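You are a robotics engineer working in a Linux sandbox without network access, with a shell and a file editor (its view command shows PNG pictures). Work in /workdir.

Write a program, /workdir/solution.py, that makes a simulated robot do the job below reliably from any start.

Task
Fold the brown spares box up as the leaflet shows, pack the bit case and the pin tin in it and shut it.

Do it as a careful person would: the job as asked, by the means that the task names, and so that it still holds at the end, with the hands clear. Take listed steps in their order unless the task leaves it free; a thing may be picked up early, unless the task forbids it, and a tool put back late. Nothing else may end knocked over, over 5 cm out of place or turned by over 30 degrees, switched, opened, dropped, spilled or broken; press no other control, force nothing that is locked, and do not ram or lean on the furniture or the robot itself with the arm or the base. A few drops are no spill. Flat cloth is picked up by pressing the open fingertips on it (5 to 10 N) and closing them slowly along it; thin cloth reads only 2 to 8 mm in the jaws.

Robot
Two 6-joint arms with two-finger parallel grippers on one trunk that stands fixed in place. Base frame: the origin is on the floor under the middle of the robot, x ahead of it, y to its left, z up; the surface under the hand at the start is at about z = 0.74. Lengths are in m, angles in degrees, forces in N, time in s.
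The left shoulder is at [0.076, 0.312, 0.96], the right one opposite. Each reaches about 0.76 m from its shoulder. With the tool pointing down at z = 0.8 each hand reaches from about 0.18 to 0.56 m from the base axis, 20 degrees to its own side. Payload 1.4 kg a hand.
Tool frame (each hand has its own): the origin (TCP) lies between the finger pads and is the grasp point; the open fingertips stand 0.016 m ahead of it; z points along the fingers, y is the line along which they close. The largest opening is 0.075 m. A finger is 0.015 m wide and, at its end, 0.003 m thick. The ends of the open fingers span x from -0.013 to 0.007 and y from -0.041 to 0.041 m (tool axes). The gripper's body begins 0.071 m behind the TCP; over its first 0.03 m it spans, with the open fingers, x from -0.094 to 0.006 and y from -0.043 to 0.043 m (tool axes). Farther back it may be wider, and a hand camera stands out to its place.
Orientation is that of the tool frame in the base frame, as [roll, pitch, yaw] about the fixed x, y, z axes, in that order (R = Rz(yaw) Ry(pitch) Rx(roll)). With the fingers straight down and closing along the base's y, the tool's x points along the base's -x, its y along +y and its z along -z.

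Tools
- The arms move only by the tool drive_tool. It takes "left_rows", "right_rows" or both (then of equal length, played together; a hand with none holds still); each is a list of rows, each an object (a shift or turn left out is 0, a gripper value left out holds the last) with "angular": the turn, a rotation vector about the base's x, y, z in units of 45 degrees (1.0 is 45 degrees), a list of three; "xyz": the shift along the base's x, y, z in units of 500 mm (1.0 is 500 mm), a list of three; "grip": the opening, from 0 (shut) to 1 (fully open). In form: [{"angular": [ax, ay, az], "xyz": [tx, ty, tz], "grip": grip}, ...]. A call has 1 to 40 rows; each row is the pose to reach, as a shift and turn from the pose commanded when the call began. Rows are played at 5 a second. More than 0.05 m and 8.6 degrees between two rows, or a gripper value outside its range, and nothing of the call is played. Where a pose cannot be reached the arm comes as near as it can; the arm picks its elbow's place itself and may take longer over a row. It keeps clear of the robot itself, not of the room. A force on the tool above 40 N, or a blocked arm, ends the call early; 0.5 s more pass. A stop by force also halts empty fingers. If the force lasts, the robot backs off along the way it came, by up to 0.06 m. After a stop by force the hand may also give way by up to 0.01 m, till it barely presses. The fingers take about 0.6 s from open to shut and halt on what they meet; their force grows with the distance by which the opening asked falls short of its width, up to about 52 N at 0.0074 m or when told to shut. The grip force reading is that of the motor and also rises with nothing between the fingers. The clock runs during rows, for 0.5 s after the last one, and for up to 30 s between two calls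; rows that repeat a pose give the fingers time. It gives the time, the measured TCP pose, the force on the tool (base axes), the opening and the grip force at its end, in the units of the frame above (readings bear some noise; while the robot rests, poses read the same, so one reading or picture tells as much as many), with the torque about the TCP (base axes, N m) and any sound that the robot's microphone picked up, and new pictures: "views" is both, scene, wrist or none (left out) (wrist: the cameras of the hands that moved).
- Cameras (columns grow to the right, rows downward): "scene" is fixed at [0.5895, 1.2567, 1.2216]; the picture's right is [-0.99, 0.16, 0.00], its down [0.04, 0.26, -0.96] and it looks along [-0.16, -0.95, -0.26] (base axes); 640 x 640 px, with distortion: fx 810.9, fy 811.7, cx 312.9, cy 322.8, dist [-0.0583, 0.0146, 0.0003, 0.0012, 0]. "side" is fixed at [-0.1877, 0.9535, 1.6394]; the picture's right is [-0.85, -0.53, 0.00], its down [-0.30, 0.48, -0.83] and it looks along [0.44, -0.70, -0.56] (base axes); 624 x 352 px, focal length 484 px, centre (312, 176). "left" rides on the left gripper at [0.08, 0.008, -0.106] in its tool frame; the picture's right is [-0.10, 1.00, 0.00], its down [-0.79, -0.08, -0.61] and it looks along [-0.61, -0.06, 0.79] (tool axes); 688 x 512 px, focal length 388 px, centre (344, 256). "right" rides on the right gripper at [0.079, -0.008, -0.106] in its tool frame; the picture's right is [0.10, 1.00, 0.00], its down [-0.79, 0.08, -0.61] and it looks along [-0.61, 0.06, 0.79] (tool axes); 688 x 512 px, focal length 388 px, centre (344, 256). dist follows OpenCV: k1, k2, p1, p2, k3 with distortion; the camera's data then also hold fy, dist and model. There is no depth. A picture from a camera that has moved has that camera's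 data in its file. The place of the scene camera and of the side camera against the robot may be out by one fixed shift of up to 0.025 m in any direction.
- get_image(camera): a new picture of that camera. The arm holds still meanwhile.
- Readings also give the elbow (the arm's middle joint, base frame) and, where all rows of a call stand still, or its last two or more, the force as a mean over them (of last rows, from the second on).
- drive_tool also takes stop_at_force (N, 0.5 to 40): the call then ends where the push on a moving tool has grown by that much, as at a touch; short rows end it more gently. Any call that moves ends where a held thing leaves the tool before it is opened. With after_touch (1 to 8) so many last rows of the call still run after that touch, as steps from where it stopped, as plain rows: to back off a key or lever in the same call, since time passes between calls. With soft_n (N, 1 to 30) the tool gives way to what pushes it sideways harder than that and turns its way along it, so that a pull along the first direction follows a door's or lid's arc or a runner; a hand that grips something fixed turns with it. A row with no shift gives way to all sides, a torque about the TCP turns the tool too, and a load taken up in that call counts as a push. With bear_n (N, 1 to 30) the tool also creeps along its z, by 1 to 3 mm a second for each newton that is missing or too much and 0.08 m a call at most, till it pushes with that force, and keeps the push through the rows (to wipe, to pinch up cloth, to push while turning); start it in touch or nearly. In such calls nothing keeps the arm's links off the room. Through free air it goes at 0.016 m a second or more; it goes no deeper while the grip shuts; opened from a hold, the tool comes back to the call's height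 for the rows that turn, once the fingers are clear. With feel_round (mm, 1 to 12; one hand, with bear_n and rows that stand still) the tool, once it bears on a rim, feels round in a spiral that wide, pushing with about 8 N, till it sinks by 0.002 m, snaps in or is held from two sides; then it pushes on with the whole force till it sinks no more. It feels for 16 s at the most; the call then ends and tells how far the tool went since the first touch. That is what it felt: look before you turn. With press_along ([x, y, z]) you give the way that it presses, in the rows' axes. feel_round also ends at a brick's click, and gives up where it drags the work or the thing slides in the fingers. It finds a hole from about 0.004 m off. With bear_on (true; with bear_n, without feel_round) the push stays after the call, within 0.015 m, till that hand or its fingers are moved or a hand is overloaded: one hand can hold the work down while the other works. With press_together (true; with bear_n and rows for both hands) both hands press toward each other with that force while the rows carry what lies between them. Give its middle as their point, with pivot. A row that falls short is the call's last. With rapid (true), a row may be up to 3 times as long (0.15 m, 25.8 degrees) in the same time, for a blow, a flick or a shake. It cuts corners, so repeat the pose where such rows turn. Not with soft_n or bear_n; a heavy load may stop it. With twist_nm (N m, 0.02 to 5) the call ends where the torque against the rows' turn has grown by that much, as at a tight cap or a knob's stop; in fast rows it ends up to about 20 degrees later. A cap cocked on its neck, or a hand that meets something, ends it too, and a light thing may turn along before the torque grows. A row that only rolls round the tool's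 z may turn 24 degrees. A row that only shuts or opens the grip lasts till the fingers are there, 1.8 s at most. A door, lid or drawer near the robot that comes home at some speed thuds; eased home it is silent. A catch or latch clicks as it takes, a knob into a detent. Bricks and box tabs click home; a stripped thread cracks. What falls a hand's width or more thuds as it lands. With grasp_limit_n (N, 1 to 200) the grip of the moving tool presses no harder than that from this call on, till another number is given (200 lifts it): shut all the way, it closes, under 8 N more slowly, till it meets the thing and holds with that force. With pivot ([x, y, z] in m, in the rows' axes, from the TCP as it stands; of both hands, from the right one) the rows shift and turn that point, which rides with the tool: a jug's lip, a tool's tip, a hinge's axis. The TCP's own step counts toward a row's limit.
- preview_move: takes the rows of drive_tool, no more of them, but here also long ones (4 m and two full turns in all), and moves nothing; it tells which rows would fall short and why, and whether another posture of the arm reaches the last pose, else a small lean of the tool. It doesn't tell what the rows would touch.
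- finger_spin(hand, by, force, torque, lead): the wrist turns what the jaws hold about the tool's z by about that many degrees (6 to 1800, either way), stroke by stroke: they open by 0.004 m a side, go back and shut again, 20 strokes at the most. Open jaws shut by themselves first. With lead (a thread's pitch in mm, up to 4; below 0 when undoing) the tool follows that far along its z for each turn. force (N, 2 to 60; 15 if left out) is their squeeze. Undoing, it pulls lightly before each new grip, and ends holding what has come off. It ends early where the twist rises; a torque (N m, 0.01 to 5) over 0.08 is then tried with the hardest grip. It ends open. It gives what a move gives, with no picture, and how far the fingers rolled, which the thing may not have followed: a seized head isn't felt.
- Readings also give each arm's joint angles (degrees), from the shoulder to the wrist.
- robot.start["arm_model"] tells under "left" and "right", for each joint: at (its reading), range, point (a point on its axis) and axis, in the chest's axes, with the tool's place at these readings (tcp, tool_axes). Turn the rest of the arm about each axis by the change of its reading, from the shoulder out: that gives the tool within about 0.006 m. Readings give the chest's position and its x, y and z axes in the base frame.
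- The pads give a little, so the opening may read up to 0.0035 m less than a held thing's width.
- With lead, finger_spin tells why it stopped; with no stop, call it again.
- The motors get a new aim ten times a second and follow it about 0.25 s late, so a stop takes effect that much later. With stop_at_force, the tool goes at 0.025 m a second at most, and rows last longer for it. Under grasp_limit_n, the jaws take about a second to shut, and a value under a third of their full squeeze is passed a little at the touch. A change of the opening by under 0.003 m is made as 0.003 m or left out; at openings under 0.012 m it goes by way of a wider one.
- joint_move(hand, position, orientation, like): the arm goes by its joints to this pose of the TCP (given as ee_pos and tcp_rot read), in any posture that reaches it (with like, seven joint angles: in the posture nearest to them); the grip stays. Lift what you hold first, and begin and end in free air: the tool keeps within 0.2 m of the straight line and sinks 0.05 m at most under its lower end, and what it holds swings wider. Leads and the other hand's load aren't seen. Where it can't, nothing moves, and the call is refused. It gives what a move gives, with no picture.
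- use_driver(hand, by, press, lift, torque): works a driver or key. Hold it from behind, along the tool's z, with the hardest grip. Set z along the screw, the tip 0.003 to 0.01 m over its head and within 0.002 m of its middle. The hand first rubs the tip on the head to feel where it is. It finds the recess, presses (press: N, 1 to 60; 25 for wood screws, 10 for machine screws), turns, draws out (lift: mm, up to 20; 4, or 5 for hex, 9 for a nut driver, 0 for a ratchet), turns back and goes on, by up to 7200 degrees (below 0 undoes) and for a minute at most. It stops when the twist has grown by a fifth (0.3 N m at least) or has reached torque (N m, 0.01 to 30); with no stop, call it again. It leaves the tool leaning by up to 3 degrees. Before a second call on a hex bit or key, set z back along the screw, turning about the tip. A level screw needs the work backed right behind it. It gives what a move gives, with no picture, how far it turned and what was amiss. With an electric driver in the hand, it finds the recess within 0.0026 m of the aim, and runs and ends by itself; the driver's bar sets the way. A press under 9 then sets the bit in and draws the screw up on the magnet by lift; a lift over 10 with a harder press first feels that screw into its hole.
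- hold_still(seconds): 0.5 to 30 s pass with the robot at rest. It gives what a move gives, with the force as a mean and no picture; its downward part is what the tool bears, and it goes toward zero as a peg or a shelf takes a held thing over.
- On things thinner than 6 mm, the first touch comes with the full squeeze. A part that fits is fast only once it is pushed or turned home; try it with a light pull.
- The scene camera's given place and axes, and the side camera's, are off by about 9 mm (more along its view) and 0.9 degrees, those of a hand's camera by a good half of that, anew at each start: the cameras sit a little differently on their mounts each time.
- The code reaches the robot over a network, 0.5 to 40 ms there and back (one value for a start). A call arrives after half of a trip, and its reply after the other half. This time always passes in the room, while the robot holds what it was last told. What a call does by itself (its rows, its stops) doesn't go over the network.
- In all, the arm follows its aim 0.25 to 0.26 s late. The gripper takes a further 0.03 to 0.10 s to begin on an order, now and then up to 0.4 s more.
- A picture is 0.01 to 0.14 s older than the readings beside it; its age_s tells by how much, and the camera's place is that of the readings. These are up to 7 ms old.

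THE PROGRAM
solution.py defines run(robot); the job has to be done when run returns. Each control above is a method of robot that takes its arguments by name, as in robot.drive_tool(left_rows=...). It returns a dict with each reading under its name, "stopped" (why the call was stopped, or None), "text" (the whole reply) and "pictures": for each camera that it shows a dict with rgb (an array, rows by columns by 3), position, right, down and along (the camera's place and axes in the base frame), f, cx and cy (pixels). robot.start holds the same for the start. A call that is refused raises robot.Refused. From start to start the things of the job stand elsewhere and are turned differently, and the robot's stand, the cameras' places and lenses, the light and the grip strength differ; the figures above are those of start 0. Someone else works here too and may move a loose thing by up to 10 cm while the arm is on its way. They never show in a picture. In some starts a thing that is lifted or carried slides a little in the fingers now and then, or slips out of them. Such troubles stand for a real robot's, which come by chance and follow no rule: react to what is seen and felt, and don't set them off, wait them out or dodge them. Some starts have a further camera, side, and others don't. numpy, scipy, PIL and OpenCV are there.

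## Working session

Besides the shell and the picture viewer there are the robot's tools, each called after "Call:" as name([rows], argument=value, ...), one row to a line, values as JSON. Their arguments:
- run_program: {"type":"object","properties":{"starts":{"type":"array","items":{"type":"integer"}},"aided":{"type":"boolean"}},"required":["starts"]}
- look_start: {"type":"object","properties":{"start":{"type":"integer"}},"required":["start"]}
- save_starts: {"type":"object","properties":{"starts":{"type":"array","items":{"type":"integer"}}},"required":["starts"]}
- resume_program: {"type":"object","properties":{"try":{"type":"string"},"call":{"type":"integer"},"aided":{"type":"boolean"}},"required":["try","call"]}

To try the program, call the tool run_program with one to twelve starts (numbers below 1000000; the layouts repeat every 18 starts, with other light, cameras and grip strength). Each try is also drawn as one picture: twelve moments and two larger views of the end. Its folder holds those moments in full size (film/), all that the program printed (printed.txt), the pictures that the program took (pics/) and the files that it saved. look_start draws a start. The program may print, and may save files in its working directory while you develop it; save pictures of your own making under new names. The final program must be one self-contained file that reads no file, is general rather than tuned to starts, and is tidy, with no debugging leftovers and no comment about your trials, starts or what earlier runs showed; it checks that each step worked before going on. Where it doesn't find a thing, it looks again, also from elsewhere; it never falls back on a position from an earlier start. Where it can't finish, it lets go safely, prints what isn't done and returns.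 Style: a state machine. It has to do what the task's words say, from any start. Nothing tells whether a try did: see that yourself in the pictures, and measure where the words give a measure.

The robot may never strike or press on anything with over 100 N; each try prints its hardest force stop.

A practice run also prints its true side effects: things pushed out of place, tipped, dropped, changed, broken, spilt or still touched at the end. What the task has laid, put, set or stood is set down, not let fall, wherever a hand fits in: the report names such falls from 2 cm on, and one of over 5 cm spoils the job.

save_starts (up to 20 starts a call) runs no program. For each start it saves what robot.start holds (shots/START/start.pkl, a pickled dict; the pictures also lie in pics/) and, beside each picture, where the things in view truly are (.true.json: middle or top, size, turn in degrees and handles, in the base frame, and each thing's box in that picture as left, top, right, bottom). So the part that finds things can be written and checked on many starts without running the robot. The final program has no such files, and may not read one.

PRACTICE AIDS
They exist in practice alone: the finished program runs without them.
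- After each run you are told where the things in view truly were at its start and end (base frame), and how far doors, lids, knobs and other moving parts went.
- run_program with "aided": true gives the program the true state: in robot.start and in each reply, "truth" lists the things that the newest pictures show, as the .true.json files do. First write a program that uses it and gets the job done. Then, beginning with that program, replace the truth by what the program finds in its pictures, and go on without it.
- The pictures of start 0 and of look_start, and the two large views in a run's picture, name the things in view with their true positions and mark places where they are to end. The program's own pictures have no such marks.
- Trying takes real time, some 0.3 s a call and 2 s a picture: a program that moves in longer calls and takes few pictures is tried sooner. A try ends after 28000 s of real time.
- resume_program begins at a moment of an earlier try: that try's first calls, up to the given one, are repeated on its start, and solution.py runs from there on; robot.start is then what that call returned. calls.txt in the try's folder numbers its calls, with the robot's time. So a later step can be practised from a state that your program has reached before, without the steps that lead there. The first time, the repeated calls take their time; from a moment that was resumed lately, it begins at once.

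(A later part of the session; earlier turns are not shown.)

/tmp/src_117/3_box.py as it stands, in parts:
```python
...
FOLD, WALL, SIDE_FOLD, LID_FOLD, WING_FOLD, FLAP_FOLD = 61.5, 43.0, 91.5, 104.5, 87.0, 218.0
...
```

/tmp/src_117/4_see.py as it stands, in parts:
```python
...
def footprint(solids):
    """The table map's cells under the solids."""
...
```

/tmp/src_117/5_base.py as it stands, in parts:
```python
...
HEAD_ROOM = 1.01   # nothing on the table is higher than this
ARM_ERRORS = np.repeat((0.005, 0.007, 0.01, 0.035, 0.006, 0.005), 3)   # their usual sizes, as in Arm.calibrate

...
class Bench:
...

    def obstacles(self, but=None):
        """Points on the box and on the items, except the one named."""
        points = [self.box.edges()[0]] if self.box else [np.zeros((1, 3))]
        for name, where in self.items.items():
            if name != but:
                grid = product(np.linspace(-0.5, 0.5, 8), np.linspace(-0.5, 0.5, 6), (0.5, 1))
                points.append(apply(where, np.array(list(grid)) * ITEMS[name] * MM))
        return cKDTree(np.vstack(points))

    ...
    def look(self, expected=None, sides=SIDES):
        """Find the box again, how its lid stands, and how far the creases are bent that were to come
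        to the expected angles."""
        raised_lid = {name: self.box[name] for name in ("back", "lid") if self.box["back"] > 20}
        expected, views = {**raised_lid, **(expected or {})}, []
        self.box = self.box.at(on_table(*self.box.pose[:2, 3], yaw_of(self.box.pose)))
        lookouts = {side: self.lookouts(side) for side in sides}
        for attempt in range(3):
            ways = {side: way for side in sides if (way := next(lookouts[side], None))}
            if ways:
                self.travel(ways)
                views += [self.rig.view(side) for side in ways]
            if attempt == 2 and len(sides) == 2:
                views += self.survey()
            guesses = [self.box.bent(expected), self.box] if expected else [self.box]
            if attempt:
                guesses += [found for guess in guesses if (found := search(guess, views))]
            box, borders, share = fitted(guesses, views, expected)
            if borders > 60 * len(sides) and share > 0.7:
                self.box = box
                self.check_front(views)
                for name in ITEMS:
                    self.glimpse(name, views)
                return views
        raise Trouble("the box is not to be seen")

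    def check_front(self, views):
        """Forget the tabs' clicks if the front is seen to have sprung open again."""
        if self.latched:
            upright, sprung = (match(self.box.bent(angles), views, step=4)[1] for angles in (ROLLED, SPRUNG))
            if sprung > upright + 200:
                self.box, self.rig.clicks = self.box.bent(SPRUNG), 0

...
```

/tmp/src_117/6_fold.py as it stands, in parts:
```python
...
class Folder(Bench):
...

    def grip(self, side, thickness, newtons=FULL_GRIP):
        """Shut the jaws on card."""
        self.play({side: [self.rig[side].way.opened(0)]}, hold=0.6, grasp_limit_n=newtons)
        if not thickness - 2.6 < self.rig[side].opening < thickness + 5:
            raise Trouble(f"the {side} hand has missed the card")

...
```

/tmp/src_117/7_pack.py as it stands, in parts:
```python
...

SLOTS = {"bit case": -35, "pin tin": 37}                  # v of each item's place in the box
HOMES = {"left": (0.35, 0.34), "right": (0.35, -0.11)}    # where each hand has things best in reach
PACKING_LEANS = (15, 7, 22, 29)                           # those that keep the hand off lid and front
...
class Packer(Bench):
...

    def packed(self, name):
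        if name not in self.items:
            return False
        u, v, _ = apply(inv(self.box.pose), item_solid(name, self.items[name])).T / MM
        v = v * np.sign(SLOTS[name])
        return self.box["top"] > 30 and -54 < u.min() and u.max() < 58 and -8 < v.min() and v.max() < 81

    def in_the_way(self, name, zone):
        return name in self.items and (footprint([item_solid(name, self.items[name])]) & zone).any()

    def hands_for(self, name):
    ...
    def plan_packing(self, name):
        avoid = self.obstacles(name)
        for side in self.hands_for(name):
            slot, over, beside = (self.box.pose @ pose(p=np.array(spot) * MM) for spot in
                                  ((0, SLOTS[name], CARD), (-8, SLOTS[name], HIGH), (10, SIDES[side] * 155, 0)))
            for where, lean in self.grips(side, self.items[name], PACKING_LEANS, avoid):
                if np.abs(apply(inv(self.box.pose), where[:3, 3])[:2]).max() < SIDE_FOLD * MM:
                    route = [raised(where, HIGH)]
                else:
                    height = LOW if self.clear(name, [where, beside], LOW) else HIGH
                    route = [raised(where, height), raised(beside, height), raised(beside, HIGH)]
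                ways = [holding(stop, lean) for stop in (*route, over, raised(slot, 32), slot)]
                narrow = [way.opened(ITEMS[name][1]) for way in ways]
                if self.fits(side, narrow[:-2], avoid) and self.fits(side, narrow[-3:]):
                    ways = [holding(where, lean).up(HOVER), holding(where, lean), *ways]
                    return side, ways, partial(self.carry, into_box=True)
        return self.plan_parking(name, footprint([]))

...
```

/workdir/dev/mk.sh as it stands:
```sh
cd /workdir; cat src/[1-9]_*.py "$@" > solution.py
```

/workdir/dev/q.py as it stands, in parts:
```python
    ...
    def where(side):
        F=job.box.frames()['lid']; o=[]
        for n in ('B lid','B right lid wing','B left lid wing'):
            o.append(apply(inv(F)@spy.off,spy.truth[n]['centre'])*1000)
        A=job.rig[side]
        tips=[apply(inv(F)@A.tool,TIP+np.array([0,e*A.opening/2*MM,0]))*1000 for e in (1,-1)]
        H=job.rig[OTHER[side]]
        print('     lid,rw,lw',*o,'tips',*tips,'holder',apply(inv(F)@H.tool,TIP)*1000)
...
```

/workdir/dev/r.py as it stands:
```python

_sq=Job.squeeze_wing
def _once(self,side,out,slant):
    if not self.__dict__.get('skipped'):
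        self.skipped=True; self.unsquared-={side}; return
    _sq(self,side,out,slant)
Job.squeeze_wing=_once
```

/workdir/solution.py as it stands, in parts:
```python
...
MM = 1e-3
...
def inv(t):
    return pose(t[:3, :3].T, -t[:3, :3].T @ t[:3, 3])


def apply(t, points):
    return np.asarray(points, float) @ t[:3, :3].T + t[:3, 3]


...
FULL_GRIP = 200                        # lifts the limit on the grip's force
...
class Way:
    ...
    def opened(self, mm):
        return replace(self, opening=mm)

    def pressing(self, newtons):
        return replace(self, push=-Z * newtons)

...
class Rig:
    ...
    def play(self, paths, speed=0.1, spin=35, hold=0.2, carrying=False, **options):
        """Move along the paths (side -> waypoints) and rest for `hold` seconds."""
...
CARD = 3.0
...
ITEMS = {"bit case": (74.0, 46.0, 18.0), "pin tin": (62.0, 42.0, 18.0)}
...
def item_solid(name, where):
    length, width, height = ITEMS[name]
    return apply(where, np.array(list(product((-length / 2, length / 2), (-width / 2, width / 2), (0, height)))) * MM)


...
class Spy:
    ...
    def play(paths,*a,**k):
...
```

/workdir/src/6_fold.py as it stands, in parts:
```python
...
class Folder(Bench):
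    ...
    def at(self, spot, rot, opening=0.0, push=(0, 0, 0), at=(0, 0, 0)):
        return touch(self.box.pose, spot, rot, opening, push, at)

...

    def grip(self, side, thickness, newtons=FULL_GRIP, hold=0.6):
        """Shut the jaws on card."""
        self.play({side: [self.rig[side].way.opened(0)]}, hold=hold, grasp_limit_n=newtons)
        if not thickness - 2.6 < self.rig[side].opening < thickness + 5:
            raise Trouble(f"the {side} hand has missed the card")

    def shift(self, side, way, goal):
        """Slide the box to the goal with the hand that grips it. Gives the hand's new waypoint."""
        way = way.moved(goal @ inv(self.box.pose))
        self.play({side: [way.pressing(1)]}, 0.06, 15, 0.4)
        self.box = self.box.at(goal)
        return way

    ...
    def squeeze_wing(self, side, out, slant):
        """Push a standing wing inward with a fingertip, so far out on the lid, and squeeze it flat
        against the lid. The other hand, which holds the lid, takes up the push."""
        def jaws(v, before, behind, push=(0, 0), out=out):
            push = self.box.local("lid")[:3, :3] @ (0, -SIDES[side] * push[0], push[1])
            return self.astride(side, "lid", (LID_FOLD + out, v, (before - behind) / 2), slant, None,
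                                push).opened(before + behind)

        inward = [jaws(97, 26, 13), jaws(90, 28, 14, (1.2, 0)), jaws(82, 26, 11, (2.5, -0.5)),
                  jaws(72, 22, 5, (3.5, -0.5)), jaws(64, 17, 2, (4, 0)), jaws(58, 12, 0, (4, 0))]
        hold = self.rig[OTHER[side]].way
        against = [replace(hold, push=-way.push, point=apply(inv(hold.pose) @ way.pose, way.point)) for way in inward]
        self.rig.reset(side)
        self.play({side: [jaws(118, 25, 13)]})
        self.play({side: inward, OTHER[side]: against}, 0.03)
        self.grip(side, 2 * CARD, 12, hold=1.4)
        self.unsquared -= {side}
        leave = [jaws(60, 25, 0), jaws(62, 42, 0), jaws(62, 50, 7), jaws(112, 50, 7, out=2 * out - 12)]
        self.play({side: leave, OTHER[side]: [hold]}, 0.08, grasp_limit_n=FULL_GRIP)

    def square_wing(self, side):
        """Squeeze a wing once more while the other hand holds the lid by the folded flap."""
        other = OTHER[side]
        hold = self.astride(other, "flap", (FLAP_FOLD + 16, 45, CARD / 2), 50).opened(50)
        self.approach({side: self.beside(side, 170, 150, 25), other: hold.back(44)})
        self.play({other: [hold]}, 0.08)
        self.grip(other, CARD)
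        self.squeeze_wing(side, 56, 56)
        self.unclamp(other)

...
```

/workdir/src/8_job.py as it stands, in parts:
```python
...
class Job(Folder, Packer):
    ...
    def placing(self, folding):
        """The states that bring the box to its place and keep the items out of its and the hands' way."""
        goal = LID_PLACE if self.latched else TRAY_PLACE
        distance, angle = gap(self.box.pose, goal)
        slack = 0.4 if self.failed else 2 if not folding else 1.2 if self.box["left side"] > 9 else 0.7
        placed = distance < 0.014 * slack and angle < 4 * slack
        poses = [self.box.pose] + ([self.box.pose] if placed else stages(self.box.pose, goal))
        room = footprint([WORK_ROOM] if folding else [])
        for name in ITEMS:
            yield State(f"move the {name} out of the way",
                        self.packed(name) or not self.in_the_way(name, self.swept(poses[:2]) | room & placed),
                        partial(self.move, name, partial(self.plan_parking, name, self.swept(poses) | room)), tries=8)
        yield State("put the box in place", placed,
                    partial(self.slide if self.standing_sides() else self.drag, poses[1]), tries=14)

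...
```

```bash
cd /workdir; python3 - <<'E'
import re
def sub(f,a,b):
    s=open(f).read(); assert s.count(a)==1,(f,a,s.count(a)); open(f,'w').write(s.replace(a,b))
f='src/6_fold.py'
sub(f,'''        self.grip(side, 2 * CARD, 12, hold=1.4)
        self.unsquared -= {side}
''','''        self.play({side: [inward[-1].opened(0)]}, hold=1.4, grasp_limit_n=12)
        if CARD < self.rig[side].opening < 6 * CARD:
            self.unsquared -= {side}
''')
sub(f,"self.squeeze_wing(side, 56, 56)","self.squeeze_wing(side, 48, 67)")
sub(f,"def grip(self, side, thickness, newtons=FULL_GRIP, hold=0.6):","def grip(self, side, thickness, newtons=FULL_GRIP):")
sub(f,"opened(0)]}, hold=hold, grasp_limit_n=newtons)","opened(0)]}, hold=0.6, grasp_limit_n=newtons)")
sub(f,'''        self.play({side: [way.pressing(1)]}, 0.06, 15, 0.4)
        self.box = self.box.at(goal)
''','''        self.play({side: [way.pressing(1)]}, 0.06, 15, 0.4)
        self.note_box(self.box.at(goal))
''')
f='src/7_pack.py'
P='''    def packed(self, name):
        if name not in self.items:
            return False
        u, v, _ = apply(inv(self.box.pose), item_solid(name, self.items[name])).T / MM
        v = v * np.sign(SLOTS[name])
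        return self.box["top"] > 30 and -54 < u.min() and u.max() < 58 and -8 < v.min() and v.max() < 81

'''
sub(f,P,'')
L='''SLOTS = {"bit case": -35, "pin tin": 37}                  # v of each item's place in the box
'''
sub(f,L,'')
f='src/5_base.py'
sub(f,'''ARM_ERRORS =''','''SLOTS = {"bit case": -35, "pin tin": 37}   # v of each item's place in the box
ARM_ERRORS =''')
sub(f,'''    def obstacles(self, but=None):''',P+'''    def note_box(self, box):
        """Take this to be the box now; what is packed in it has gone along."""
        for name in filter(self.packed, ITEMS):
            self.items[name] = box.pose @ inv(self.box.pose) @ self.items[name]
        self.box = box

    def obstacles(self, but=None):''')
sub(f,'''                self.box = box
                self.check_front(views)''','''                self.note_box(box)
                self.check_front(views)''')
E
head -8 src/5_base.py; grep -n "self.box = " src/*.py
X=dev/r.py V=True sh dev/go.sh '' 6 121_start142 382; sed -i '/^_sq=Job.squeeze_wing/,$d' solution.py
```

```text
# ---------------------------------------------------------------- keeping track

HEAD_ROOM = 1.01   # nothing on the table is higher than this
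SLOTS = {"bit case": -35, "pin tin": 37}   # v of each item's place in the box
ARM_ERRORS = np.repeat((0.005, 0.007, 0.01, 0.035, 0.006, 0.005), 3)   # their usual sizes, as in Arm.calibrate


def parked(side):
src/5_base.py:60:        self.box = box
src/5_base.py:263:        self.box = self.box.at(on_table(*self.box.pose[:2, 3], yaw_of(self.box.pose)))
src/6_fold.py:84:                self.box = self.box.at(goal)
src/6_fold.py:426:        self.box = self.box.at(motions[-1] @ self.box.pose)
src/6_fold.py:441:        self.box = self.box.bent({side + " wing": 89})
```

```bash
cd /workdir; python3 - <<'E'
def sub(f,a,b):
    s=open(f).read(); assert s.count(a)==1,(f,a,s.count(a)); open(f,'w').write(s.replace(a,b))
f='src/5_base.py'
sub(f,'''SLOTS = {"bit case": -35, "pin tin": 37}   # v of each item's place in the box
''','')
sub(f,'''    def packed(self, name):
        if name not in self.items:
            return False
        u, v, _ = apply(inv(self.box.pose), item_solid(name, self.items[name])).T / MM
        v = v * np.sign(SLOTS[name])
        return self.box["top"] > 30 and -54 < u.min() and u.max() < 58 and -8 < v.min() and v.max() < 81
''','''    def inside(self, name):
        """Whether the item lies within the box's walls."""
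        if name not in self.items or self.box["top"] < 30:
            return False
        u, v, _ = apply(inv(self.box.pose), self.items[name][:3, 3]) / MM
        return abs(u) < FOLD and abs(v) < SIDE_FOLD
''')
sub(f,'''what is packed in it has gone along."""
        for name in filter(self.packed, ITEMS):''','''what lies in it has gone along."""
        for name in filter(self.inside, ITEMS):''')
f='src/7_pack.py'
sub(f,'''HOMES =''','''SLOTS = {"bit case": -35, "pin tin": 37}                  # v of each item's place in the box
HOMES =''')
sub(f,'''    def in_the_way(self, name, zone):
        return name in self.items and (footprint([item_solid(name, self.items[name])]) & zone).any()
''','''    def packed(self, name):
        """Whether the item lies in its own half of the box."""
        if not self.inside(name):
            return False
        u, v, _ = apply(inv(self.box.pose), item_solid(name, self.items[name])).T / MM
        v = v * np.sign(SLOTS[name])
        return -54 < u.min() and u.max() < 58 and -8 < v.min() and v.max() < 81

    def in_the_way(self, name, zone):
        return (name in self.items and not self.inside(name)
                and (footprint([item_solid(name, self.items[name])]) & zone).any())
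''')
sub(f,"if np.abs(apply(inv(self.box.pose), where[:3, 3])[:2]).max() < SIDE_FOLD * MM:","if self.inside(name):")
f='src/8_job.py'
sub(f,"self.packed(name) or not self.in_the_way(name,","not self.in_the_way(name,")
E
V=True sh dev/go.sh '' 6 121_start142 382; grep -n "get_image" runs/121_start142/calls.txt | sed -n '/^38[0-4]/p'; sed -n 378,386p runs/121_start142/calls.txt | cut -c1-150
```

```text
381:381 789.7 s get_image
382:382 789.8 s get_image
384:384 794.1 s get_image
378 785.4 s drive_tool
379 787.3 s drive_tool
380 789.7 s drive_tool
381 789.7 s get_image
382 789.8 s get_image
383 794.1 s drive_tool
384 794.1 s get_image
385 795.5 s drive_tool
386 797.4 s drive_tool
```

Call:
resume_program(try="runs/121_start142", call=382, aided=true)

```text
start 142: the program ran to its end; ended at 889 s after 45 calls; force stops 0; side effects: none; picture: runs/122_start142/film.png
truly, at the start (base frame, m): brown spares box middle [0.354, -0.075, 0.741], turned -67.0 degrees; bit case middle [0.644, -0.127, 0.749], turned -88.0 degrees; brown spares box inside top [0.356, -0.075, 0.743], turned -67.0 degrees; pin tin middle [0.542, 0.185, 0.749], turned -17.0 degrees; brown spares box front wall middle [0.278, -0.108, 0.741], turned to -0.0 degrees (shut 90.0, open 0.0); brown spares box wall top middle [0.255, -0.117, 0.741], turned to -0.0 degrees (shut 90.0, open 0.0); brown spares box inner wall middle [0.232, -0.127, 0.741], turned to 0.0 degrees (shut 90.0, open 0.0); brown spares box right front ear middle [0.319, -0.213, 0.741], turned to -0.0 degrees (shut 90.0, open 0.0); brown spares box right side middle [0.398, -0.18, 0.741], turned to 0.0 degrees (shut 90.0, open 0.0); brown spares box left front ear middle [0.232, -0.004, 0.741],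 turned to -0.0 degrees (shut 90.0, open 0.0); brown spares box back wall middle [0.431, -0.043, 0.741], turned to -0.0 degrees (shut 90.0, open 0.0); brown spares box left side middle [0.311, 0.029, 0.741], turned to 0.0 degrees (shut 90.0, open 0.0); brown spares box right back ear middle [0.474, -0.148, 0.741], turned to 0.0 degrees (shut 90.0, open 0.0); brown spares box left back ear middle [0.387, 0.061, 0.741], turned to 0.0 degrees (shut 90.0, open 0.0); brown spares box lid middle [0.503, -0.013, 0.741], turned to -0.0 degrees (shut 90.0, open 0.0); brown spares box right lid wing middle [0.545, -0.107, 0.741], turned to 0.0 degrees (shut 90.0, open 0.0)
truly, at the end (base frame, m): brown spares box middle [0.322, 0.104, 0.741], turned -82.0 degrees; bit case middle [0.328, 0.066, 0.752], turned -172.0 degrees; brown spares box inside top [0.324, 0.104, 0.743], turned -82.0 degrees; pin tin middle [0.32, 0.139, 0.752], turned 7.0 degrees; brown spares box left lid wing middle [0.315, 0.188, 0.768], turned to 99.3 degrees (shut 90.0, open 0.0); brown spares box left side middle [0.31, 0.194, 0.763], turned to 90.4 degrees (shut 90.0, open 0.0); brown spares box wall top middle [0.264, 0.096, 0.785], turned to 77.0 degrees (shut 90.0, open 0.0); brown spares box lid middle [0.329, 0.105, 0.783], turned to 94.1 degrees (shut 90.0, open 0.0); brown spares box inner wall middle [0.268, 0.096, 0.765], turned to 101.8 degrees (shut 90.0, open 0.0); brown spares box lid flap middle [0.272, 0.097, 0.765], turned to 85.5 degrees (shut 90.0, open 0.0); brown spares box front wall middle [0.261, 0.095, 0.763], turned to 89.5 degrees (shut 90.0, open 0.0); brown spares box back wall middle [0.384, 0.112, 0.763], turned to 87.2 degrees (shut 90.0, open 0.0); box leaflet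 middle [0.561, -0.465, 0.873], turned -92.0 degrees; brown spares box right lid wing middle [0.339, 0.019, 0.767], turned to 93.6 degrees (shut 90.0, open 0.0); brown spares box right back ear middle [0.389, 0.045, 0.763], turned to 89.7 degrees (shut 90.0, open 0.0); brown spares box right side middle [0.335, 0.013, 0.763], turned to 89.3 degrees (shut 90.0, open 0.0)
truly, parts that move: brown spares box front wall turns from 90 (shut) to 0 (open) degrees: -0 at the start, -0 to 89.8 on the way, 89.5 at the end; brown spares box wall top turns from 90 (shut) to 0 (open) degrees: -0 at the start, -0 to 78.2 on the way, 77 at the end; brown spares box inner wall turns from 90 (shut) to 0 (open) degrees: 0 at the start, 0 to 102.2 on the way, 101.8 at the end; brown spares box right front ear turns from 90 (shut) to 0 (open) degrees: -0 at the start, -0 to 89.7 on the way, 89.6 at the end; brown spares box right side turns from 90 (shut) to 0 (open) degrees: 0 at the start, 0 to 89.3 on the way, 89.3 at the end; brown spares box left front ear turns from 90 (shut) to 0 (open) degrees: -0 at the start, -0 to 89.6 on the way, 89.6 at the end; brown spares box back wall turns from 90 (shut) to 0 (open) degrees: -0 at the start, -0 to 90.4 on the way, 87.2 at the end; brown spares box left side turns from 90 (shut) to 0 (open) degrees: 0 at the start, 0 to 90.7 on the way, 90.4 at the end
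calls 427 real 164 troubles 0 The box is folded, packed and shut.
```

```bash
cd /workdir; cat runs/122_start142/log.txt
```

```text
== #382 t=790 real=0 bc [336.7  70.7] err[ 2.7 -4.6] 0 pt [332.5 141.2] err[-0.5  1.8] 0
fold the left wing in
  #383 l [ -0.  170.7 150. ] F[ 1 -1  1] w0.0/42  box[2 -0 -0]
  #385 r [ 89.1 -44.6 156. ] F[-1  0  0] w51.5/0  box[2 -0 -0]
  #386 r [ 90.1 -43.6 155.7] F[-1 -1  1] w2.0/56 l=36 box[2 -0 -0]
  #387 l [ 92.3 118.7  80.6] F[-2 -2  2] w38.0/0  box[2 -0 -0]
  #388 l [89.8 53.4 82.9] F[ 1  2 -1] w11.8/1 r [84.2 66.9 83.7] F[ 0 -2  0] w2.0/56 llw=165 l=35 box[-1 3 1]
  #389 l [90.3 53.3 83.3] F[1 3 0] w7.0/46 bw=47 llw=172 box[-3 4 1]
  #390 l [ 79.6 112.6 119.3] F[ 0 -1  0] w56.8/0 r [ 89.  -41.6 155.7] F[-1  1  0] w2.0/56 bw=46 llw=100 box[-1 3 -0]
   refine 413 1.0
  #394 t=814 saw [332.6 106. ] 7.3 box[1 0 -1] lw=107/100 
== #394 t=814 real=45 bc [336.5  73.3] err[ 1.9 -4.1] 0 pt [328.9 143.6] err[-3.2  1.5] 1
fold the right wing in
  #395 r [   0.6 -170.   148.9] F[ 1 -1  1] w0.0/43  box[1 0 -1]
  #397 l [ 95.2  44.3 155.3] F[0 1 1] w50.0/0  box[1 0 -1]
  #398 l [ 95.2  44.5 155.2] F[0 1 0] w2.0/56 lf=59 box[2 -1 0]
  #399 r [  94.  -119.1   81.4] F[-1  0  0] w38.0/0  box[2 -1 0]
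  #400 >> stopped in row 15 (right hand): the held thing left the tool; the commanded pose is now the measured one []
  #401 l [ 95.  -55.5  78.3] F[1 7 0] w2.0/56 r [ 99.7 -69.6  76.6] F[-1 -9  0] w11.8/3 bw=40 l=39 rlw=143 box[-0 3 1]
  #401 r [ 99.7 -69.6  76.6] F[-1 -9  0] w11.8/3 l [ 95.  -55.5  78.3] F[1 7 0] w2.0/56  box[-0 3 1]
  #402 r [102.6 -69.9  76.4] F[ 1 -8  0] w4.3/18 l=40 rlw=172 box[1 2 0]
  #403 r [  82.7 -111.5  117. ] F[-1  1 -1] w57.0/0 l [ 94.   45.1 153.3] F[0 1 0] w2.0/56 bw=42 l=38 rlw=95 box[-1 1 0]
   refine 401 0.99
  #409 t=841 saw [330.  106.8] 7.8 box[2 -1 -0] rw=91/95 
== #409 t=841 real=96 bc [333.7  72.9] err[ 2.6 -4.7] 1 pt [326.  144.4] err[-3.   2.2] 1
shut the lid
  #410 l [-55.2  78.2 107.6] F[1 0 0] w4.5/0  box[2 -1 -0]
  #412 l [-56.   77.8  55.2] F[-1  1  1] w4.5/0 r [133.1  -3.3 119.6] F[3 3 0] w72.7/0  box[2 -1 -0]
  #413 l [-55.8  79.4  46.3] F[-1  0 16] w5.0/3  box[2 -1 -0]
  #414 r [ -0.5  -6.  101.8] F[ 1  1 -1] w72.7/0 l=56 box[2 -1 -0]
  #415 l [-57.6 115.2  85.9] F[-2 -1  1] w4.5/0 r [-5.3 -6.5 97.3] F[1 1 1] w72.7/0 bw=85 l=59 box[1 -0 -0]
  #416 l [ -0.  150.5 119.7] F[-1 -1  0] w0.0/43 r [-15.5  -6.5  87.9] F[1 0 0] w72.7/0 bw=90 l=62 box[1 -0 -0]
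  #417 l [80.9 -4.7 33. ] F[1 0 0] w0.0/43  box[1 -0 -0]
  #418 l [67.1 -4.1 30.7] F[ 2  0 -1] w0.0/43 r [-16.3  -6.   92.7] F[-1 -2  2] w40.5/0 bw=84 l=66 lf=61 box[-3 0 -1]
  #419 r [-24.1  -6.9  71.3] F[-3 -1  1] w32.0/1 l [65.5 -3.9 31.8] F[ 3 -1  0] w0.0/43 lbe=89 l=81 lf=105 rbe=89 rlw=94 box[-2 -0 -1]
  #420 r [-28.9  -7.6  46. ] F[0 0 2] w41.0/1 l [63.5 -4.3 32.2] F[1 0 0] w0.0/43 bw=87 l=94 lf=86 rs=89 box[-5 0 -0]
  #421 l [77.7 -4.7 33.5] F[ 2 -1  0] w0.0/43  box[-5 0 -0]
  #422 l [ 76.   -2.9 100.8] F[ 0 -1  0] w0.0/43 r [-29.1  -6.6 116.4] F[ 0 -1  0] w41.0/0  box[-5 0 -0]
  #423 l [ 74.4  56.7 101.2] F[-1  0 -1] w0.0/43 r [-28.6 -66.5 117.1] F[1 0 0] w41.0/0  box[-5 0 -0]
   refine 334 0.93
  #426 t=884 saw [322.8 105.6] 7.8 box[2 1 -0] back=87/87 lid=91/94 flap=87/86 
The box is folded, packed and shut.
```

```bash
cd /workdir; sh dev/mk.sh; cp solution.py /tmp/final_123.py; rm -rf /tmp/src_123; cp -r src /tmp/src_123; python3 -m pyflakes solution.py 2>&1 | head; awk 'length>120' solution.py; wc -l solution.py; python3 -c "import solution"; grep -n "open(\|pickle\|truth\|print(" solution.py
```

```text
python3.13: No module named pyflakes
1894 solution.py
738:def footprint(solids):
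994:        free = np.any([view.mapped(view.table) for view in views], 0) | (distance_to(footprint(loose)) < 0.012)
1607:                and (footprint([item_solid(name, self.items[name])]) & zone).any())
1615:        blocked = footprint([solid for solid in solids if solid[:, 2].max() > TABLE + (height - 4) * MM])
1617:        blocked &= distance_to(footprint([item_solid(name, poses[0])])) > 0.008
1619:        return not (footprint(swept) & blocked).any()
1664:        return self.plan_parking(name, footprint([]))
1670:        space = np.min([distance_to(footprint(self.box.solids() + others)), distance_to(zone) + 0.02, self.room], 0)
1799:        return distance_to(footprint([solid for a, b in zip(poses, poses[1:]) for s in np.linspace(0, 1, 12)
1809:        room = footprint([WORK_ROOM] if folding else [])
1872:            print("  trouble:", trouble)
1884:            print(state.name)
1890:        print("Not done: " + "; ".join(undone) if undone else "The box is folded, packed and shut.")
```

Call:
run_program(starts=[153,154,155,157,158,159,160,161,162,163,164,165])

```text
start 153: the program ran to its end; ended at 779 s after 367 calls; force stops 0; side effects: none; picture: runs/123_start153/film.png
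truly, at the start (base frame, m): brown spares box middle [0.481, -0.033, 0.741], turned -76.0 degrees; bit case middle [0.406, -0.235, 0.749], turned -4.0 degrees; brown spares box inside top [0.482, -0.032, 0.743], turned -76.0 degrees; pin tin middle [0.521, 0.17, 0.749], turned 159.0 degrees; brown spares box right front ear middle [0.425, -0.163, 0.741], turned to -0.0 degrees (shut 90.0, open 0.0); brown spares box inner wall middle [0.352, -0.065, 0.741], turned to 0.0 degrees (shut 90.0, open 0.0); brown spares box wall top middle [0.376, -0.059, 0.741], turned to -0.0 degrees (shut 90.0, open 0.0); brown spares box front wall middle [0.4, -0.053, 0.741], turned to -0.0 degrees (shut 90.0, open 0.0); brown spares box right side middle [0.508, -0.143, 0.741], turned to 0.0 degrees (shut 90.0, open 0.0); brown spares box left front ear middle [0.371, 0.056, 0.741], turned to -0.0 degrees (shut 90.0, open 0.0); brown spares box right back ear middle [0.588, -0.122, 0.741], turned to 0.0 degrees (shut 90.0, open 0.0); brown spares box back wall middle [0.561, -0.013, 0.741], turned to -0.0 degrees (shut 90.0, open 0.0); brown spares box left side middle [0.453, 0.077, 0.741], turned to 0.0 degrees (shut 90.0, open 0.0); brown spares box right lid wing middle [0.664, -0.093, 0.741], turned to 0.0 degrees (shut 90.0, open 0.0); brown spares box left back ear middle [0.534, 0.097, 0.741], turned to 0.0 degrees (shut 90.0, open 0.0); brown spares box lid middle [0.637, 0.006, 0.741], turned to -0.0 degrees (shut 90.0, open 0.0)
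truly, at the end (base frame, m): brown spares box middle [0.331, 0.105, 0.741], turned -83.0 degrees; bit case middle [0.336, 0.072, 0.752], turned 8.0 degrees; pin tin middle [0.326, 0.144, 0.752], turned -173.0 degrees; brown spares box left side middle [0.32, 0.196, 0.763], turned to 89.5 degrees (shut 90.0, open 0.0); brown spares box left lid wing middle [0.325, 0.191, 0.767], turned to 95.5 degrees (shut 90.0, open 0.0); brown spares box left front ear middle [0.265, 0.162, 0.763], turned to 89.5 degrees (shut 90.0, open 0.0); brown spares box wall top middle [0.273, 0.098, 0.785], turned to 77.8 degrees (shut 90.0, open 0.0); brown spares box left back ear middle [0.381, 0.179, 0.763], turned to 89.3 degrees (shut 90.0, open 0.0); brown spares box lid middle [0.338, 0.106, 0.783], turned to 94.2 degrees (shut 90.0, open 0.0); brown spares box inner wall middle [0.277, 0.099, 0.765], turned to 101.0 degrees (shut 90.0, open 0.0); brown spares box lid flap middle [0.281, 0.099, 0.764], turned to 85.4 degrees (shut 90.0, open 0.0); brown spares box front wall middle [0.27, 0.098, 0.763], turned to 89.5 degrees (shut 90.0, open 0.0); brown spares box back wall middle [0.393, 0.113, 0.763], turned to 87.2 degrees (shut 90.0, open 0.0); brown spares box right front ear middle [0.281, 0.034, 0.763], turned to 89.5 degrees (shut 90.0, open 0.0); brown spares box right lid wing middle [0.346, 0.021, 0.767], turned to 95.2 degrees (shut 90.0, open 0.0); brown spares box right side middle [0.342, 0.014, 0.763], turned to 89.5 degrees (shut 90.0, open 0.0)
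truly, parts that move: brown spares box right front ear turns from 90 (shut) to 0 (open) degrees: -0 at the start, -6.2 to 154.2 on the way, 89.5 at the end; brown spares box inner wall turns from 90 (shut) to 0 (open) degrees: 0 at the start, 0 to 110 on the way, 101 at the end; brown spares box wall top turns from 90 (shut) to 0 (open) degrees: -0 at the start, -0 to 87 on the way, 77.8 at the end; brown spares box front wall turns from 90 (shut) to 0 (open) degrees: -0 at the start, -0 to 91.2 on the way, 89.5 at the end; brown spares box right side turns from 90 (shut) to 0 (open) degrees: 0 at the start, 0 to 137.4 on the way, 89.5 at the end; brown spares box left front ear turns from 90 (shut) to 0 (open) degrees: -0 at the start, -2.7 to 155.2 on the way, 89.5 at the end; brown spares box right back ear turns from 90 (shut) to 0 (open) degrees: 0 at the start, -6.2 to 160.1 on the way, 89.3 at the end; brown spares box back wall turns from 90 (shut) to 0 (open) degrees: -0 at the start, -0.6 to 90.6 on the way, 87.2 at the end
find the blank
move the pin tin out of the way
put the box in place
put the box in place
lift the left side
fold the left side up
lift the right side
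fold the right side up
fold the left ears in
fold the right ears in
fold the front up
roll the front over until its tabs click
put the box in place
fold the back up
crease the lid
fold the left wing in
fold the right wing in
fold the flap in
pack the bit case
pack the pin tin
shut the lid
The box is folded, packed and shut.

start 154: the program ran to its end; ended at 772 s after 370 calls; force stops 0; side effects: none; picture: runs/123_start154/film.png
truly, at the start (base frame, m): brown spares box middle [0.317, -0.077, 0.741], turned -65.0 degrees; bit case middle [0.457, -0.245, 0.749], turned -25.0 degrees; brown spares box inside top [0.319, -0.076, 0.743], turned -65.0 degrees; pin tin middle [0.342, 0.172, 0.749], turned 87.0 degrees; brown spares box right side middle [0.365, -0.18, 0.741], turned to 0.0 degrees (shut 90.0, open 0.0); brown spares box left back ear middle [0.344, 0.06, 0.741], turned to 0.0 degrees (shut 90.0, open 0.0); brown spares box right front ear middle [0.287, -0.215, 0.741], turned to -0.0 degrees (shut 90.0, open 0.0); brown spares box left side middle [0.269, 0.026, 0.741], turned to 0.0 degrees (shut 90.0, open 0.0); brown spares box left lid wing middle [0.423, 0.085, 0.741], turned to 0.0 degrees (shut 90.0, open 0.0); brown spares box right back ear middle [0.439, -0.145, 0.741], turned to 0.0 degrees (shut 90.0, open 0.0); brown spares box front wall middle [0.241, -0.112, 0.741], turned to -0.0 degrees (shut 90.0, open 0.0); brown spares box wall top middle [0.219, -0.122, 0.741], turned to -0.0 degrees (shut 90.0, open 0.0); brown spares box back wall middle [0.393, -0.042, 0.741], turned to -0.0 degrees (shut 90.0, open 0.0); brown spares box inner wall middle [0.197, -0.133, 0.741], turned to 0.0 degrees (shut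 90.0, open 0.0); brown spares box left front ear middle [0.192, -0.01, 0.741], turned to -0.0 degrees (shut 90.0, open 0.0); brown spares box lid middle [0.463, -0.009, 0.741], turned to -0.0 degrees (shut 90.0, open 0.0)
truly, at the end (base frame, m): brown spares box middle [0.346, 0.102, 0.741], turned -84.0 degrees; bit case middle [0.351, 0.071, 0.752], turned 7.0 degrees; brown spares box inside top [0.348, 0.102, 0.743], turned -84.0 degrees; pin tin middle [0.344, 0.14, 0.752], turned 5.0 degrees; brown spares box left side middle [0.337, 0.193, 0.763], turned to 90.2 degrees (shut 90.0, open 0.0); brown spares box left lid wing middle [0.343, 0.187, 0.766], turned to 95.1 degrees (shut 90.0, open 0.0); brown spares box left front ear middle [0.282, 0.16, 0.763], turned to 89.6 degrees (shut 90.0, open 0.0); brown spares box wall top middle [0.288, 0.096, 0.785], turned to 77.1 degrees (shut 90.0, open 0.0); brown spares box left back ear middle [0.398, 0.174, 0.763], turned to 89.4 degrees (shut 90.0, open 0.0); brown spares box lid middle [0.353, 0.102, 0.782], turned to 95.0 degrees (shut 90.0, open 0.0); brown spares box inner wall middle [0.292, 0.096, 0.765], turned to 101.7 degrees (shut 90.0, open 0.0); brown spares box front wall middle [0.285, 0.095, 0.763], turned to 89.5 degrees (shut 90.0, open 0.0); brown spares box lid flap middle [0.296, 0.096, 0.763], turned to 84.6 degrees (shut 90.0, open 0.0); box leaflet middle [0.493, -0.524, 0.873], turned -104.0 degrees; brown spares box back wall middle [0.409, 0.108, 0.763], turned to 87.3 degrees (shut 90.0, open 0.0); brown spares box right front ear middle [0.295, 0.031, 0.763], turned to 89.6 degrees (shut 90.0, open 0.0)
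truly, parts that move: brown spares box right side turns from 90 (shut) to 0 (open) degrees: 0 at the start, -0.1 to 137 on the way, 89.5 at the end; brown spares box left back ear turns from 90 (shut) to 0 (open) degrees: 0 at the start, -2 to 164.3 on the way, 89.4 at the end; brown spares box right front ear turns from 90 (shut) to 0 (open) degrees: -0 at the start, -5.5 to 153.4 on the way, 89.6 at the end; brown spares box left side turns from 90 (shut) to 0 (open) degrees: 0 at the start, 0 to 135.3 on the way, 90.2 at the end; brown spares box left lid wing turns from 90 (shut) to 0 (open) degrees: 0 at the start, -0.8 to 172 on the way, 95.1 at the end; brown spares box right back ear turns from 90 (shut) to 0 (open) degrees: 0 at the start, -5.5 to 164.6 on the way, 89.8 at the end; brown spares box front wall turns from 90 (shut) to 0 (open) degrees: -0 at the start, -0 to 91.1 on the way, 89.5 at the end; brown spares box wall top turns from 90 (shut) to 0 (open) degrees: -0 at the start, -0 to 80.9 on the way, 77.1 at the end
find the blank
move the pin tin out of the way
put the box in place
put the box in place
lift the left side
fold the left side up
lift the right side
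fold the right side up
fold the left ears in
fold the right ears in
fold the front up
roll the front over until its tabs click
put the box in place
fold the back up
crease the lid
fold the left wing in
fold the right wing in
fold the flap in
pack the bit case
pack the pin tin
shut the lid
The box is folded, packed and shut.

start 155: the program ran to its end; ended at 1016 s after 495 calls; force stops 2, the hardest at 40 N; side effects: none; picture: runs/123_start155/film.png
truly, at the start (base frame, m): brown spares box middle [0.457, 0.059, 0.741], turned 163.0 degrees; bit case middle [0.609, -0.18, 0.749], turned 4.0 degrees; brown spares box inside top [0.456, 0.057, 0.743], turned 163.0 degrees; pin tin middle [0.635, 0.152, 0.749], turned 112.0 degrees; brown spares box right front ear middle [0.375, 0.174, 0.741], turned to -0.0 degrees (shut 90.0, open 0.0); brown spares box right side middle [0.349, 0.092, 0.741], turned to 0.0 degrees (shut 90.0, open 0.0); brown spares box front wall middle [0.482, 0.138, 0.741], turned to -0.0 degrees (shut 90.0, open 0.0); brown spares box wall top middle [0.489, 0.162, 0.741], turned to -0.0 degrees (shut 90.0, open 0.0); brown spares box inner wall middle [0.496, 0.185, 0.741], turned to 0.0 degrees (shut 90.0, open 0.0); brown spares box right back ear middle [0.325, 0.013, 0.741], turned to 0.0 degrees (shut 90.0, open 0.0); brown spares box back wall middle [0.432, -0.021, 0.741], turned to -0.0 degrees (shut 90.0, open 0.0); box leaflet middle [0.626, -0.468, 0.873], turned -93.0 degrees; brown spares box right lid wing middle [0.31, -0.067, 0.741], turned to 0.0 degrees (shut 90.0, open 0.0); brown spares box left front ear middle [0.59, 0.106, 0.741], turned to -0.0 degrees (shut 90.0, open 0.0); brown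 spares box left side middle [0.565, 0.025, 0.741], turned to 0.0 degrees (shut 90.0, open 0.0); brown spares box lid middle [0.409, -0.095, 0.741], turned to -0.0 degrees (shut 90.0, open 0.0)
truly, at the end (base frame, m): brown spares box middle [0.323, 0.107, 0.741], turned -83.0 degrees; bit case middle [0.326, 0.073, 0.752], turned 8.0 degrees; brown spares box inside top [0.324, 0.108, 0.743], turned -83.0 degrees; pin tin middle [0.314, 0.145, 0.752], turned 7.0 degrees; brown spares box left side middle [0.312, 0.198, 0.763], turned to 89.5 degrees (shut 90.0, open 0.0); brown spares box left lid wing middle [0.317, 0.193, 0.767], turned to 94.9 degrees (shut 90.0, open 0.0); brown spares box left front ear middle [0.257, 0.165, 0.763], turned to 89.6 degrees (shut 90.0, open 0.0); brown spares box wall top middle [0.264, 0.1, 0.785], turned to 76.6 degrees (shut 90.0, open 0.0); brown spares box left back ear middle [0.373, 0.181, 0.763], turned to 89.3 degrees (shut 90.0, open 0.0); brown spares box lid middle [0.33, 0.108, 0.783], turned to 94.3 degrees (shut 90.0, open 0.0); brown spares box inner wall middle [0.268, 0.101, 0.765], turned to 102.2 degrees (shut 90.0, open 0.0); brown spares box lid flap middle [0.273, 0.101, 0.764], turned to 85.3 degrees (shut 90.0, open 0.0); brown spares box front wall middle [0.261, 0.1, 0.763], turned to 89.5 degrees (shut 90.0, open 0.0); brown spares box back wall middle [0.385, 0.115, 0.763], turned to 87.2 degrees (shut 90.0, open 0.0); brown spares box right front ear middle [0.272, 0.036, 0.763], turned to 89.6 degrees (shut 90.0, open 0.0); brown spares box right lid wing middle [0.338, 0.023, 0.767], turned to 95.6 degrees (shut 90.0, open 0.0)
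truly, parts that move: brown spares box right front ear turns from 90 (shut) to 0 (open) degrees: -0 at the start, -6.1 to 152.6 on the way, 89.6 at the end; brown spares box right side turns from 90 (shut) to 0 (open) degrees: 0 at the start, -0.1 to 137.3 on the way, 89.5 at the end; brown spares box front wall turns from 90 (shut) to 0 (open) degrees: -0 at the start, -0.1 to 91.4 on the way, 89.5 at the end; brown spares box wall top turns from 90 (shut) to 0 (open) degrees: -0 at the start, -0.2 to 84.5 on the way, 76.6 at the end; brown spares box inner wall turns from 90 (shut) to 0 (open) degrees: 0 at the start, 0 to 109.3 on the way, 102.2 at the end; brown spares box right back ear turns from 90 (shut) to 0 (open) degrees: 0 at the start, -6.1 to 163.3 on the way, 89.3 at the end; brown spares box back wall turns from 90 (shut) to 0 (open) degrees: -0 at the start, -0.6 to 88.8 on the way, 87.2 at the end; brown spares box right lid wing turns from 90 (shut) to 0 (open) degrees: 0 at the start, -0.2 to 172 on the way, 95.6 at the end
find the blank
move the pin tin out of the way
put the box in place
put the box in place
put the box in place
put the box in place
  trouble: the left hand fell short
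put the box in place
put the box in place
put the box in place
put the box in place
lift the left side
fold the left side up
fold the left side up
lift the right side
fold the right side up
fold the left ears in
fold the right ears in
fold the front up
roll the front over until its tabs click
put the box in place
fold the back up
  trouble: stopped in row 5 (left hand): the force on the tool passed its limit at 40 N (the readings are from after the stop); the commanded pose is now the measured one
fold the back up
  trouble: stopped in row 5 (left hand): the force on the tool passed its limit at 40 N (the readings are from after the stop); the commanded pose is now the measured one
put the box in place
fold the back up
crease the lid
fold the left wing in
fold the right wing in
fold the flap in
pack the bit case
pack the pin tin
shut the lid
The box is folded, packed and shut.

start 157: the program ran to its end; ended at 784 s after 368 calls; force stops 0; side effects: none; picture: runs/123_start157/film.png
truly, at the start (base frame, m): brown spares box middle [0.371, 0.125, 0.741], turned -70.0 degrees; bit case middle [0.317, -0.242, 0.749], turned 148.0 degrees; brown spares box inside top [0.373, 0.125, 0.743], turned -70.0 degrees; pin tin middle [0.371, 0.335, 0.749], turned 25.0 degrees; brown spares box left side middle [0.332, 0.231, 0.741], turned to 0.0 degrees (shut 90.0, open 0.0); brown spares box right front ear middle [0.33, -0.011, 0.741], turned to -0.0 degrees (shut 90.0, open 0.0); brown spares box left front ear middle [0.252, 0.201, 0.741], turned to -0.0 degrees (shut 90.0, open 0.0); brown spares box left back ear middle [0.409, 0.259, 0.741], turned to 0.0 degrees (shut 90.0, open 0.0); brown spares box inner wall middle [0.247,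 0.079, 0.741], turned to 0.0 degrees (shut 90.0, open 0.0); brown spares box wall top middle [0.27, 0.087, 0.741], turned to -0.0 degrees (shut 90.0, open 0.0); brown spares box front wall middle [0.293, 0.096, 0.741], turned to -0.0 degrees (shut 90.0, open 0.0); brown spares box right side middle [0.41, 0.019, 0.741], turned to 0.0 degrees (shut 90.0, open 0.0); brown spares box back wall middle [0.449, 0.154, 0.741], turned to -0.0 degrees (shut 90.0, open 0.0); brown spares box left lid wing middle [0.489, 0.278, 0.741], turned to 0.0 degrees (shut 90.0, open 0.0); brown spares box right back ear middle [0.488, 0.047, 0.741], turned to 0.0 degrees (shut 90.0, open 0.0); brown spares box lid middle [0.522, 0.181, 0.741], turned to -0.0 degrees (shut 90.0, open 0.0)
truly, at the end (base frame, m): brown spares box middle [0.337, 0.107, 0.741], turned -82.0 degrees; bit case middle [0.346, 0.071, 0.752], turned -171.0 degrees; brown spares box inside top [0.339, 0.107, 0.743], turned -82.0 degrees; pin tin middle [0.332, 0.144, 0.752], turned 8.0 degrees; brown spares box left side middle [0.325, 0.197, 0.763], turned to 91.4 degrees (shut 90.0, open 0.0); brown spares box left lid wing middle [0.331, 0.193, 0.766], turned to 94.4 degrees (shut 90.0, open 0.0); brown spares box wall top middle [0.279, 0.099, 0.785], turned to 78.4 degrees (shut 90.0, open 0.0); brown spares box left back ear middle [0.386, 0.181, 0.762], turned to 89.5 degrees (shut 90.0, open 0.0); brown spares box lid middle [0.344, 0.108, 0.781], turned to 95.8 degrees (shut 90.0, open 0.0); brown spares box inner wall middle [0.283, 0.1, 0.765], turned to 100.5 degrees (shut 90.0, open 0.0); brown spares box front wall middle [0.276, 0.099, 0.763], turned to 89.5 degrees (shut 90.0, open 0.0); brown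 spares box lid flap middle [0.287, 0.1, 0.761], turned to 83.8 degrees (shut 90.0, open 0.0); box leaflet middle [0.543, -0.431, 0.873], turned -92.0 degrees; brown spares box back wall middle [0.399, 0.115, 0.763], turned to 87.3 degrees (shut 90.0, open 0.0); brown spares box right lid wing middle [0.354, 0.023, 0.766], turned to 95.0 degrees (shut 90.0, open 0.0); brown spares box right back ear middle [0.404, 0.048, 0.763], turned to 89.8 degrees (shut 90.0, open 0.0)
truly, parts that move: brown spares box left side turns from 90 (shut) to 0 (open) degrees: 0 at the start, 0 to 135.8 on the way, 91.4 at the end; brown spares box right front ear turns from 90 (shut) to 0 (open) degrees: -0 at the start, -4.4 to 158.4 on the way, 89.6 at the end; brown spares box left front ear turns from 90 (shut) to 0 (open) degrees: -0 at the start, -2.9 to 149.6 on the way, 89.6 at the end; brown spares box left back ear turns from 90 (shut) to 0 (open) degrees: 0 at the start, -2.9 to 161.5 on the way, 89.5 at the end; brown spares box inner wall turns from 90 (shut) to 0 (open) degrees: 0 at the start, 0 to 109.6 on the way, 100.5 at the end; brown spares box wall top turns from 90 (shut) to 0 (open) degrees: -0 at the start, -0 to 82 on the way, 78.4 at the end; brown spares box front wall turns from 90 (shut) to 0 (open) degrees: -0 at the start, -0 to 91.3 on the way, 89.5 at the end; brown spares box right side turns from 90 (shut) to 0 (open) degrees: 0 at the start, -0.1 to 136.5 on the way, 89.8 at the end
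find the blank
put the box in place
put the box in place
move the pin tin out of the way
lift the left side
fold the left side up
lift the right side
fold the right side up
fold the left ears in
fold the right ears in
fold the front up
roll the front over until its tabs click
put the box in place
fold the back up
crease the lid
fold the left wing in
fold the right wing in
fold the flap in
pack the bit case
pack the pin tin
shut the lid
The box is folded, packed and shut.

start 158: the program ran to its end; ended at 768 s after 368 calls; force stops 0; side effects: none; picture: runs/123_start158/film.png
truly, at the start (base frame, m): brown spares box middle [0.382, 0.069, 0.741], turned -96.0 degrees; bit case middle [0.466, -0.169, 0.749], turned -170.0 degrees; brown spares box inside top [0.384, 0.069, 0.743], turned -96.0 degrees; pin tin middle [0.502, 0.244, 0.749], turned 4.0 degrees; box leaflet middle [0.461, -0.44, 0.873], turned -85.0 degrees; brown spares box left front ear middle [0.31, 0.191, 0.741], turned to -0.0 degrees (shut 90.0, open 0.0); brown spares box left side middle [0.395, 0.181, 0.741], turned to 0.0 degrees (shut 90.0, open 0.0)
truly, at the end (base frame, m): brown spares box middle [0.338, 0.104, 0.741], turned -84.0 degrees; bit case middle [0.342, 0.067, 0.752], turned -174.0 degrees; brown spares box inside top [0.339, 0.104, 0.743], turned -84.0 degrees; pin tin middle [0.332, 0.141, 0.752], turned 5.0 degrees; brown spares box left side middle [0.328, 0.195, 0.763], turned to 89.5 degrees (shut 90.0, open 0.0); brown spares box left lid wing middle [0.334, 0.19, 0.767], turned to 94.4 degrees (shut 90.0, open 0.0); brown spares box left front ear middle [0.273, 0.162, 0.763], turned to 89.5 degrees (shut 90.0, open 0.0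); box leaflet middle [0.461, -0.44, 0.873], turned -85.0 degrees; brown spares box wall top middle [0.279, 0.098, 0.785], turned to 78.2 degrees (shut 90.0, open 0.0); brown spares box left back ear middle [0.389, 0.177, 0.763], turned to 89.3 degrees (shut 90.0, open 0.0); brown spares box lid middle [0.345, 0.104, 0.783], turned to 94.7 degrees (shut 90.0, open 0.0); brown spares box inner wall middle [0.283, 0.098, 0.765], turned to 100.7 degrees (shut 90.0, open 0.0); brown spares box front wall middle [0.276, 0.097, 0.763], turned to 89.5 degrees (shut 90.0, open 0.0); brown spares box lid flap middle [0.288, 0.099, 0.763], turned to 84.9 degrees (shut 90.0, open 0.0); brown spares box back wall middle [0.4, 0.11, 0.763], turned to 87.2 degrees (shut 90.0, open 0.0); brown spares box right front ear middle [0.286, 0.034, 0.763], turned to 89.5 degrees (shut 90.0, open 0.0)
truly, parts that move: brown spares box left front ear turns from 90 (shut) to 0 (open) degrees: -0 at the start, -1.8 to 149 on the way, 89.5 at the end; brown spares box left side turns from 90 (shut) to 0 (open) degrees: 0 at the start, -0.1 to 135.2 on the way, 89.5 at the end; brown spares box inner wall turns from 90 (shut) to 0 (open) degrees: 0 at the start, 0 to 109.3 on the way, 100.7 at the end; brown spares box wall top turns from 90 (shut) to 0 (open) degrees: -0 at the start, -0 to 85.5 on the way, 78.2 at the end; brown spares box front wall turns from 90 (shut) to 0 (open) degrees: -0 at the start, -0 to 91.5 on the way, 89.5 at the end; brown spares box left back ear turns from 90 (shut) to 0 (open) degrees: 0 at the start, -1.8 to 162.3 on the way, 89.3 at the end; brown spares box right front ear turns from 90 (shut) to 0 (open) degrees: -0 at the start, -3.4 to 158.8 on the way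, 89.5 at the end; brown spares box right side turns from 90 (shut) to 0 (open) degrees: 0 at the start, -0.1 to 136.1 on the way, 89.5 at the end
find the blank
put the box in place
move the pin tin out of the way
lift the left side
fold the left side up
lift the right side
fold the right side up
fold the left ears in
fold the right ears in
fold the front up
roll the front over until its tabs click
put the box in place
fold the back up
crease the lid
fold the left wing in
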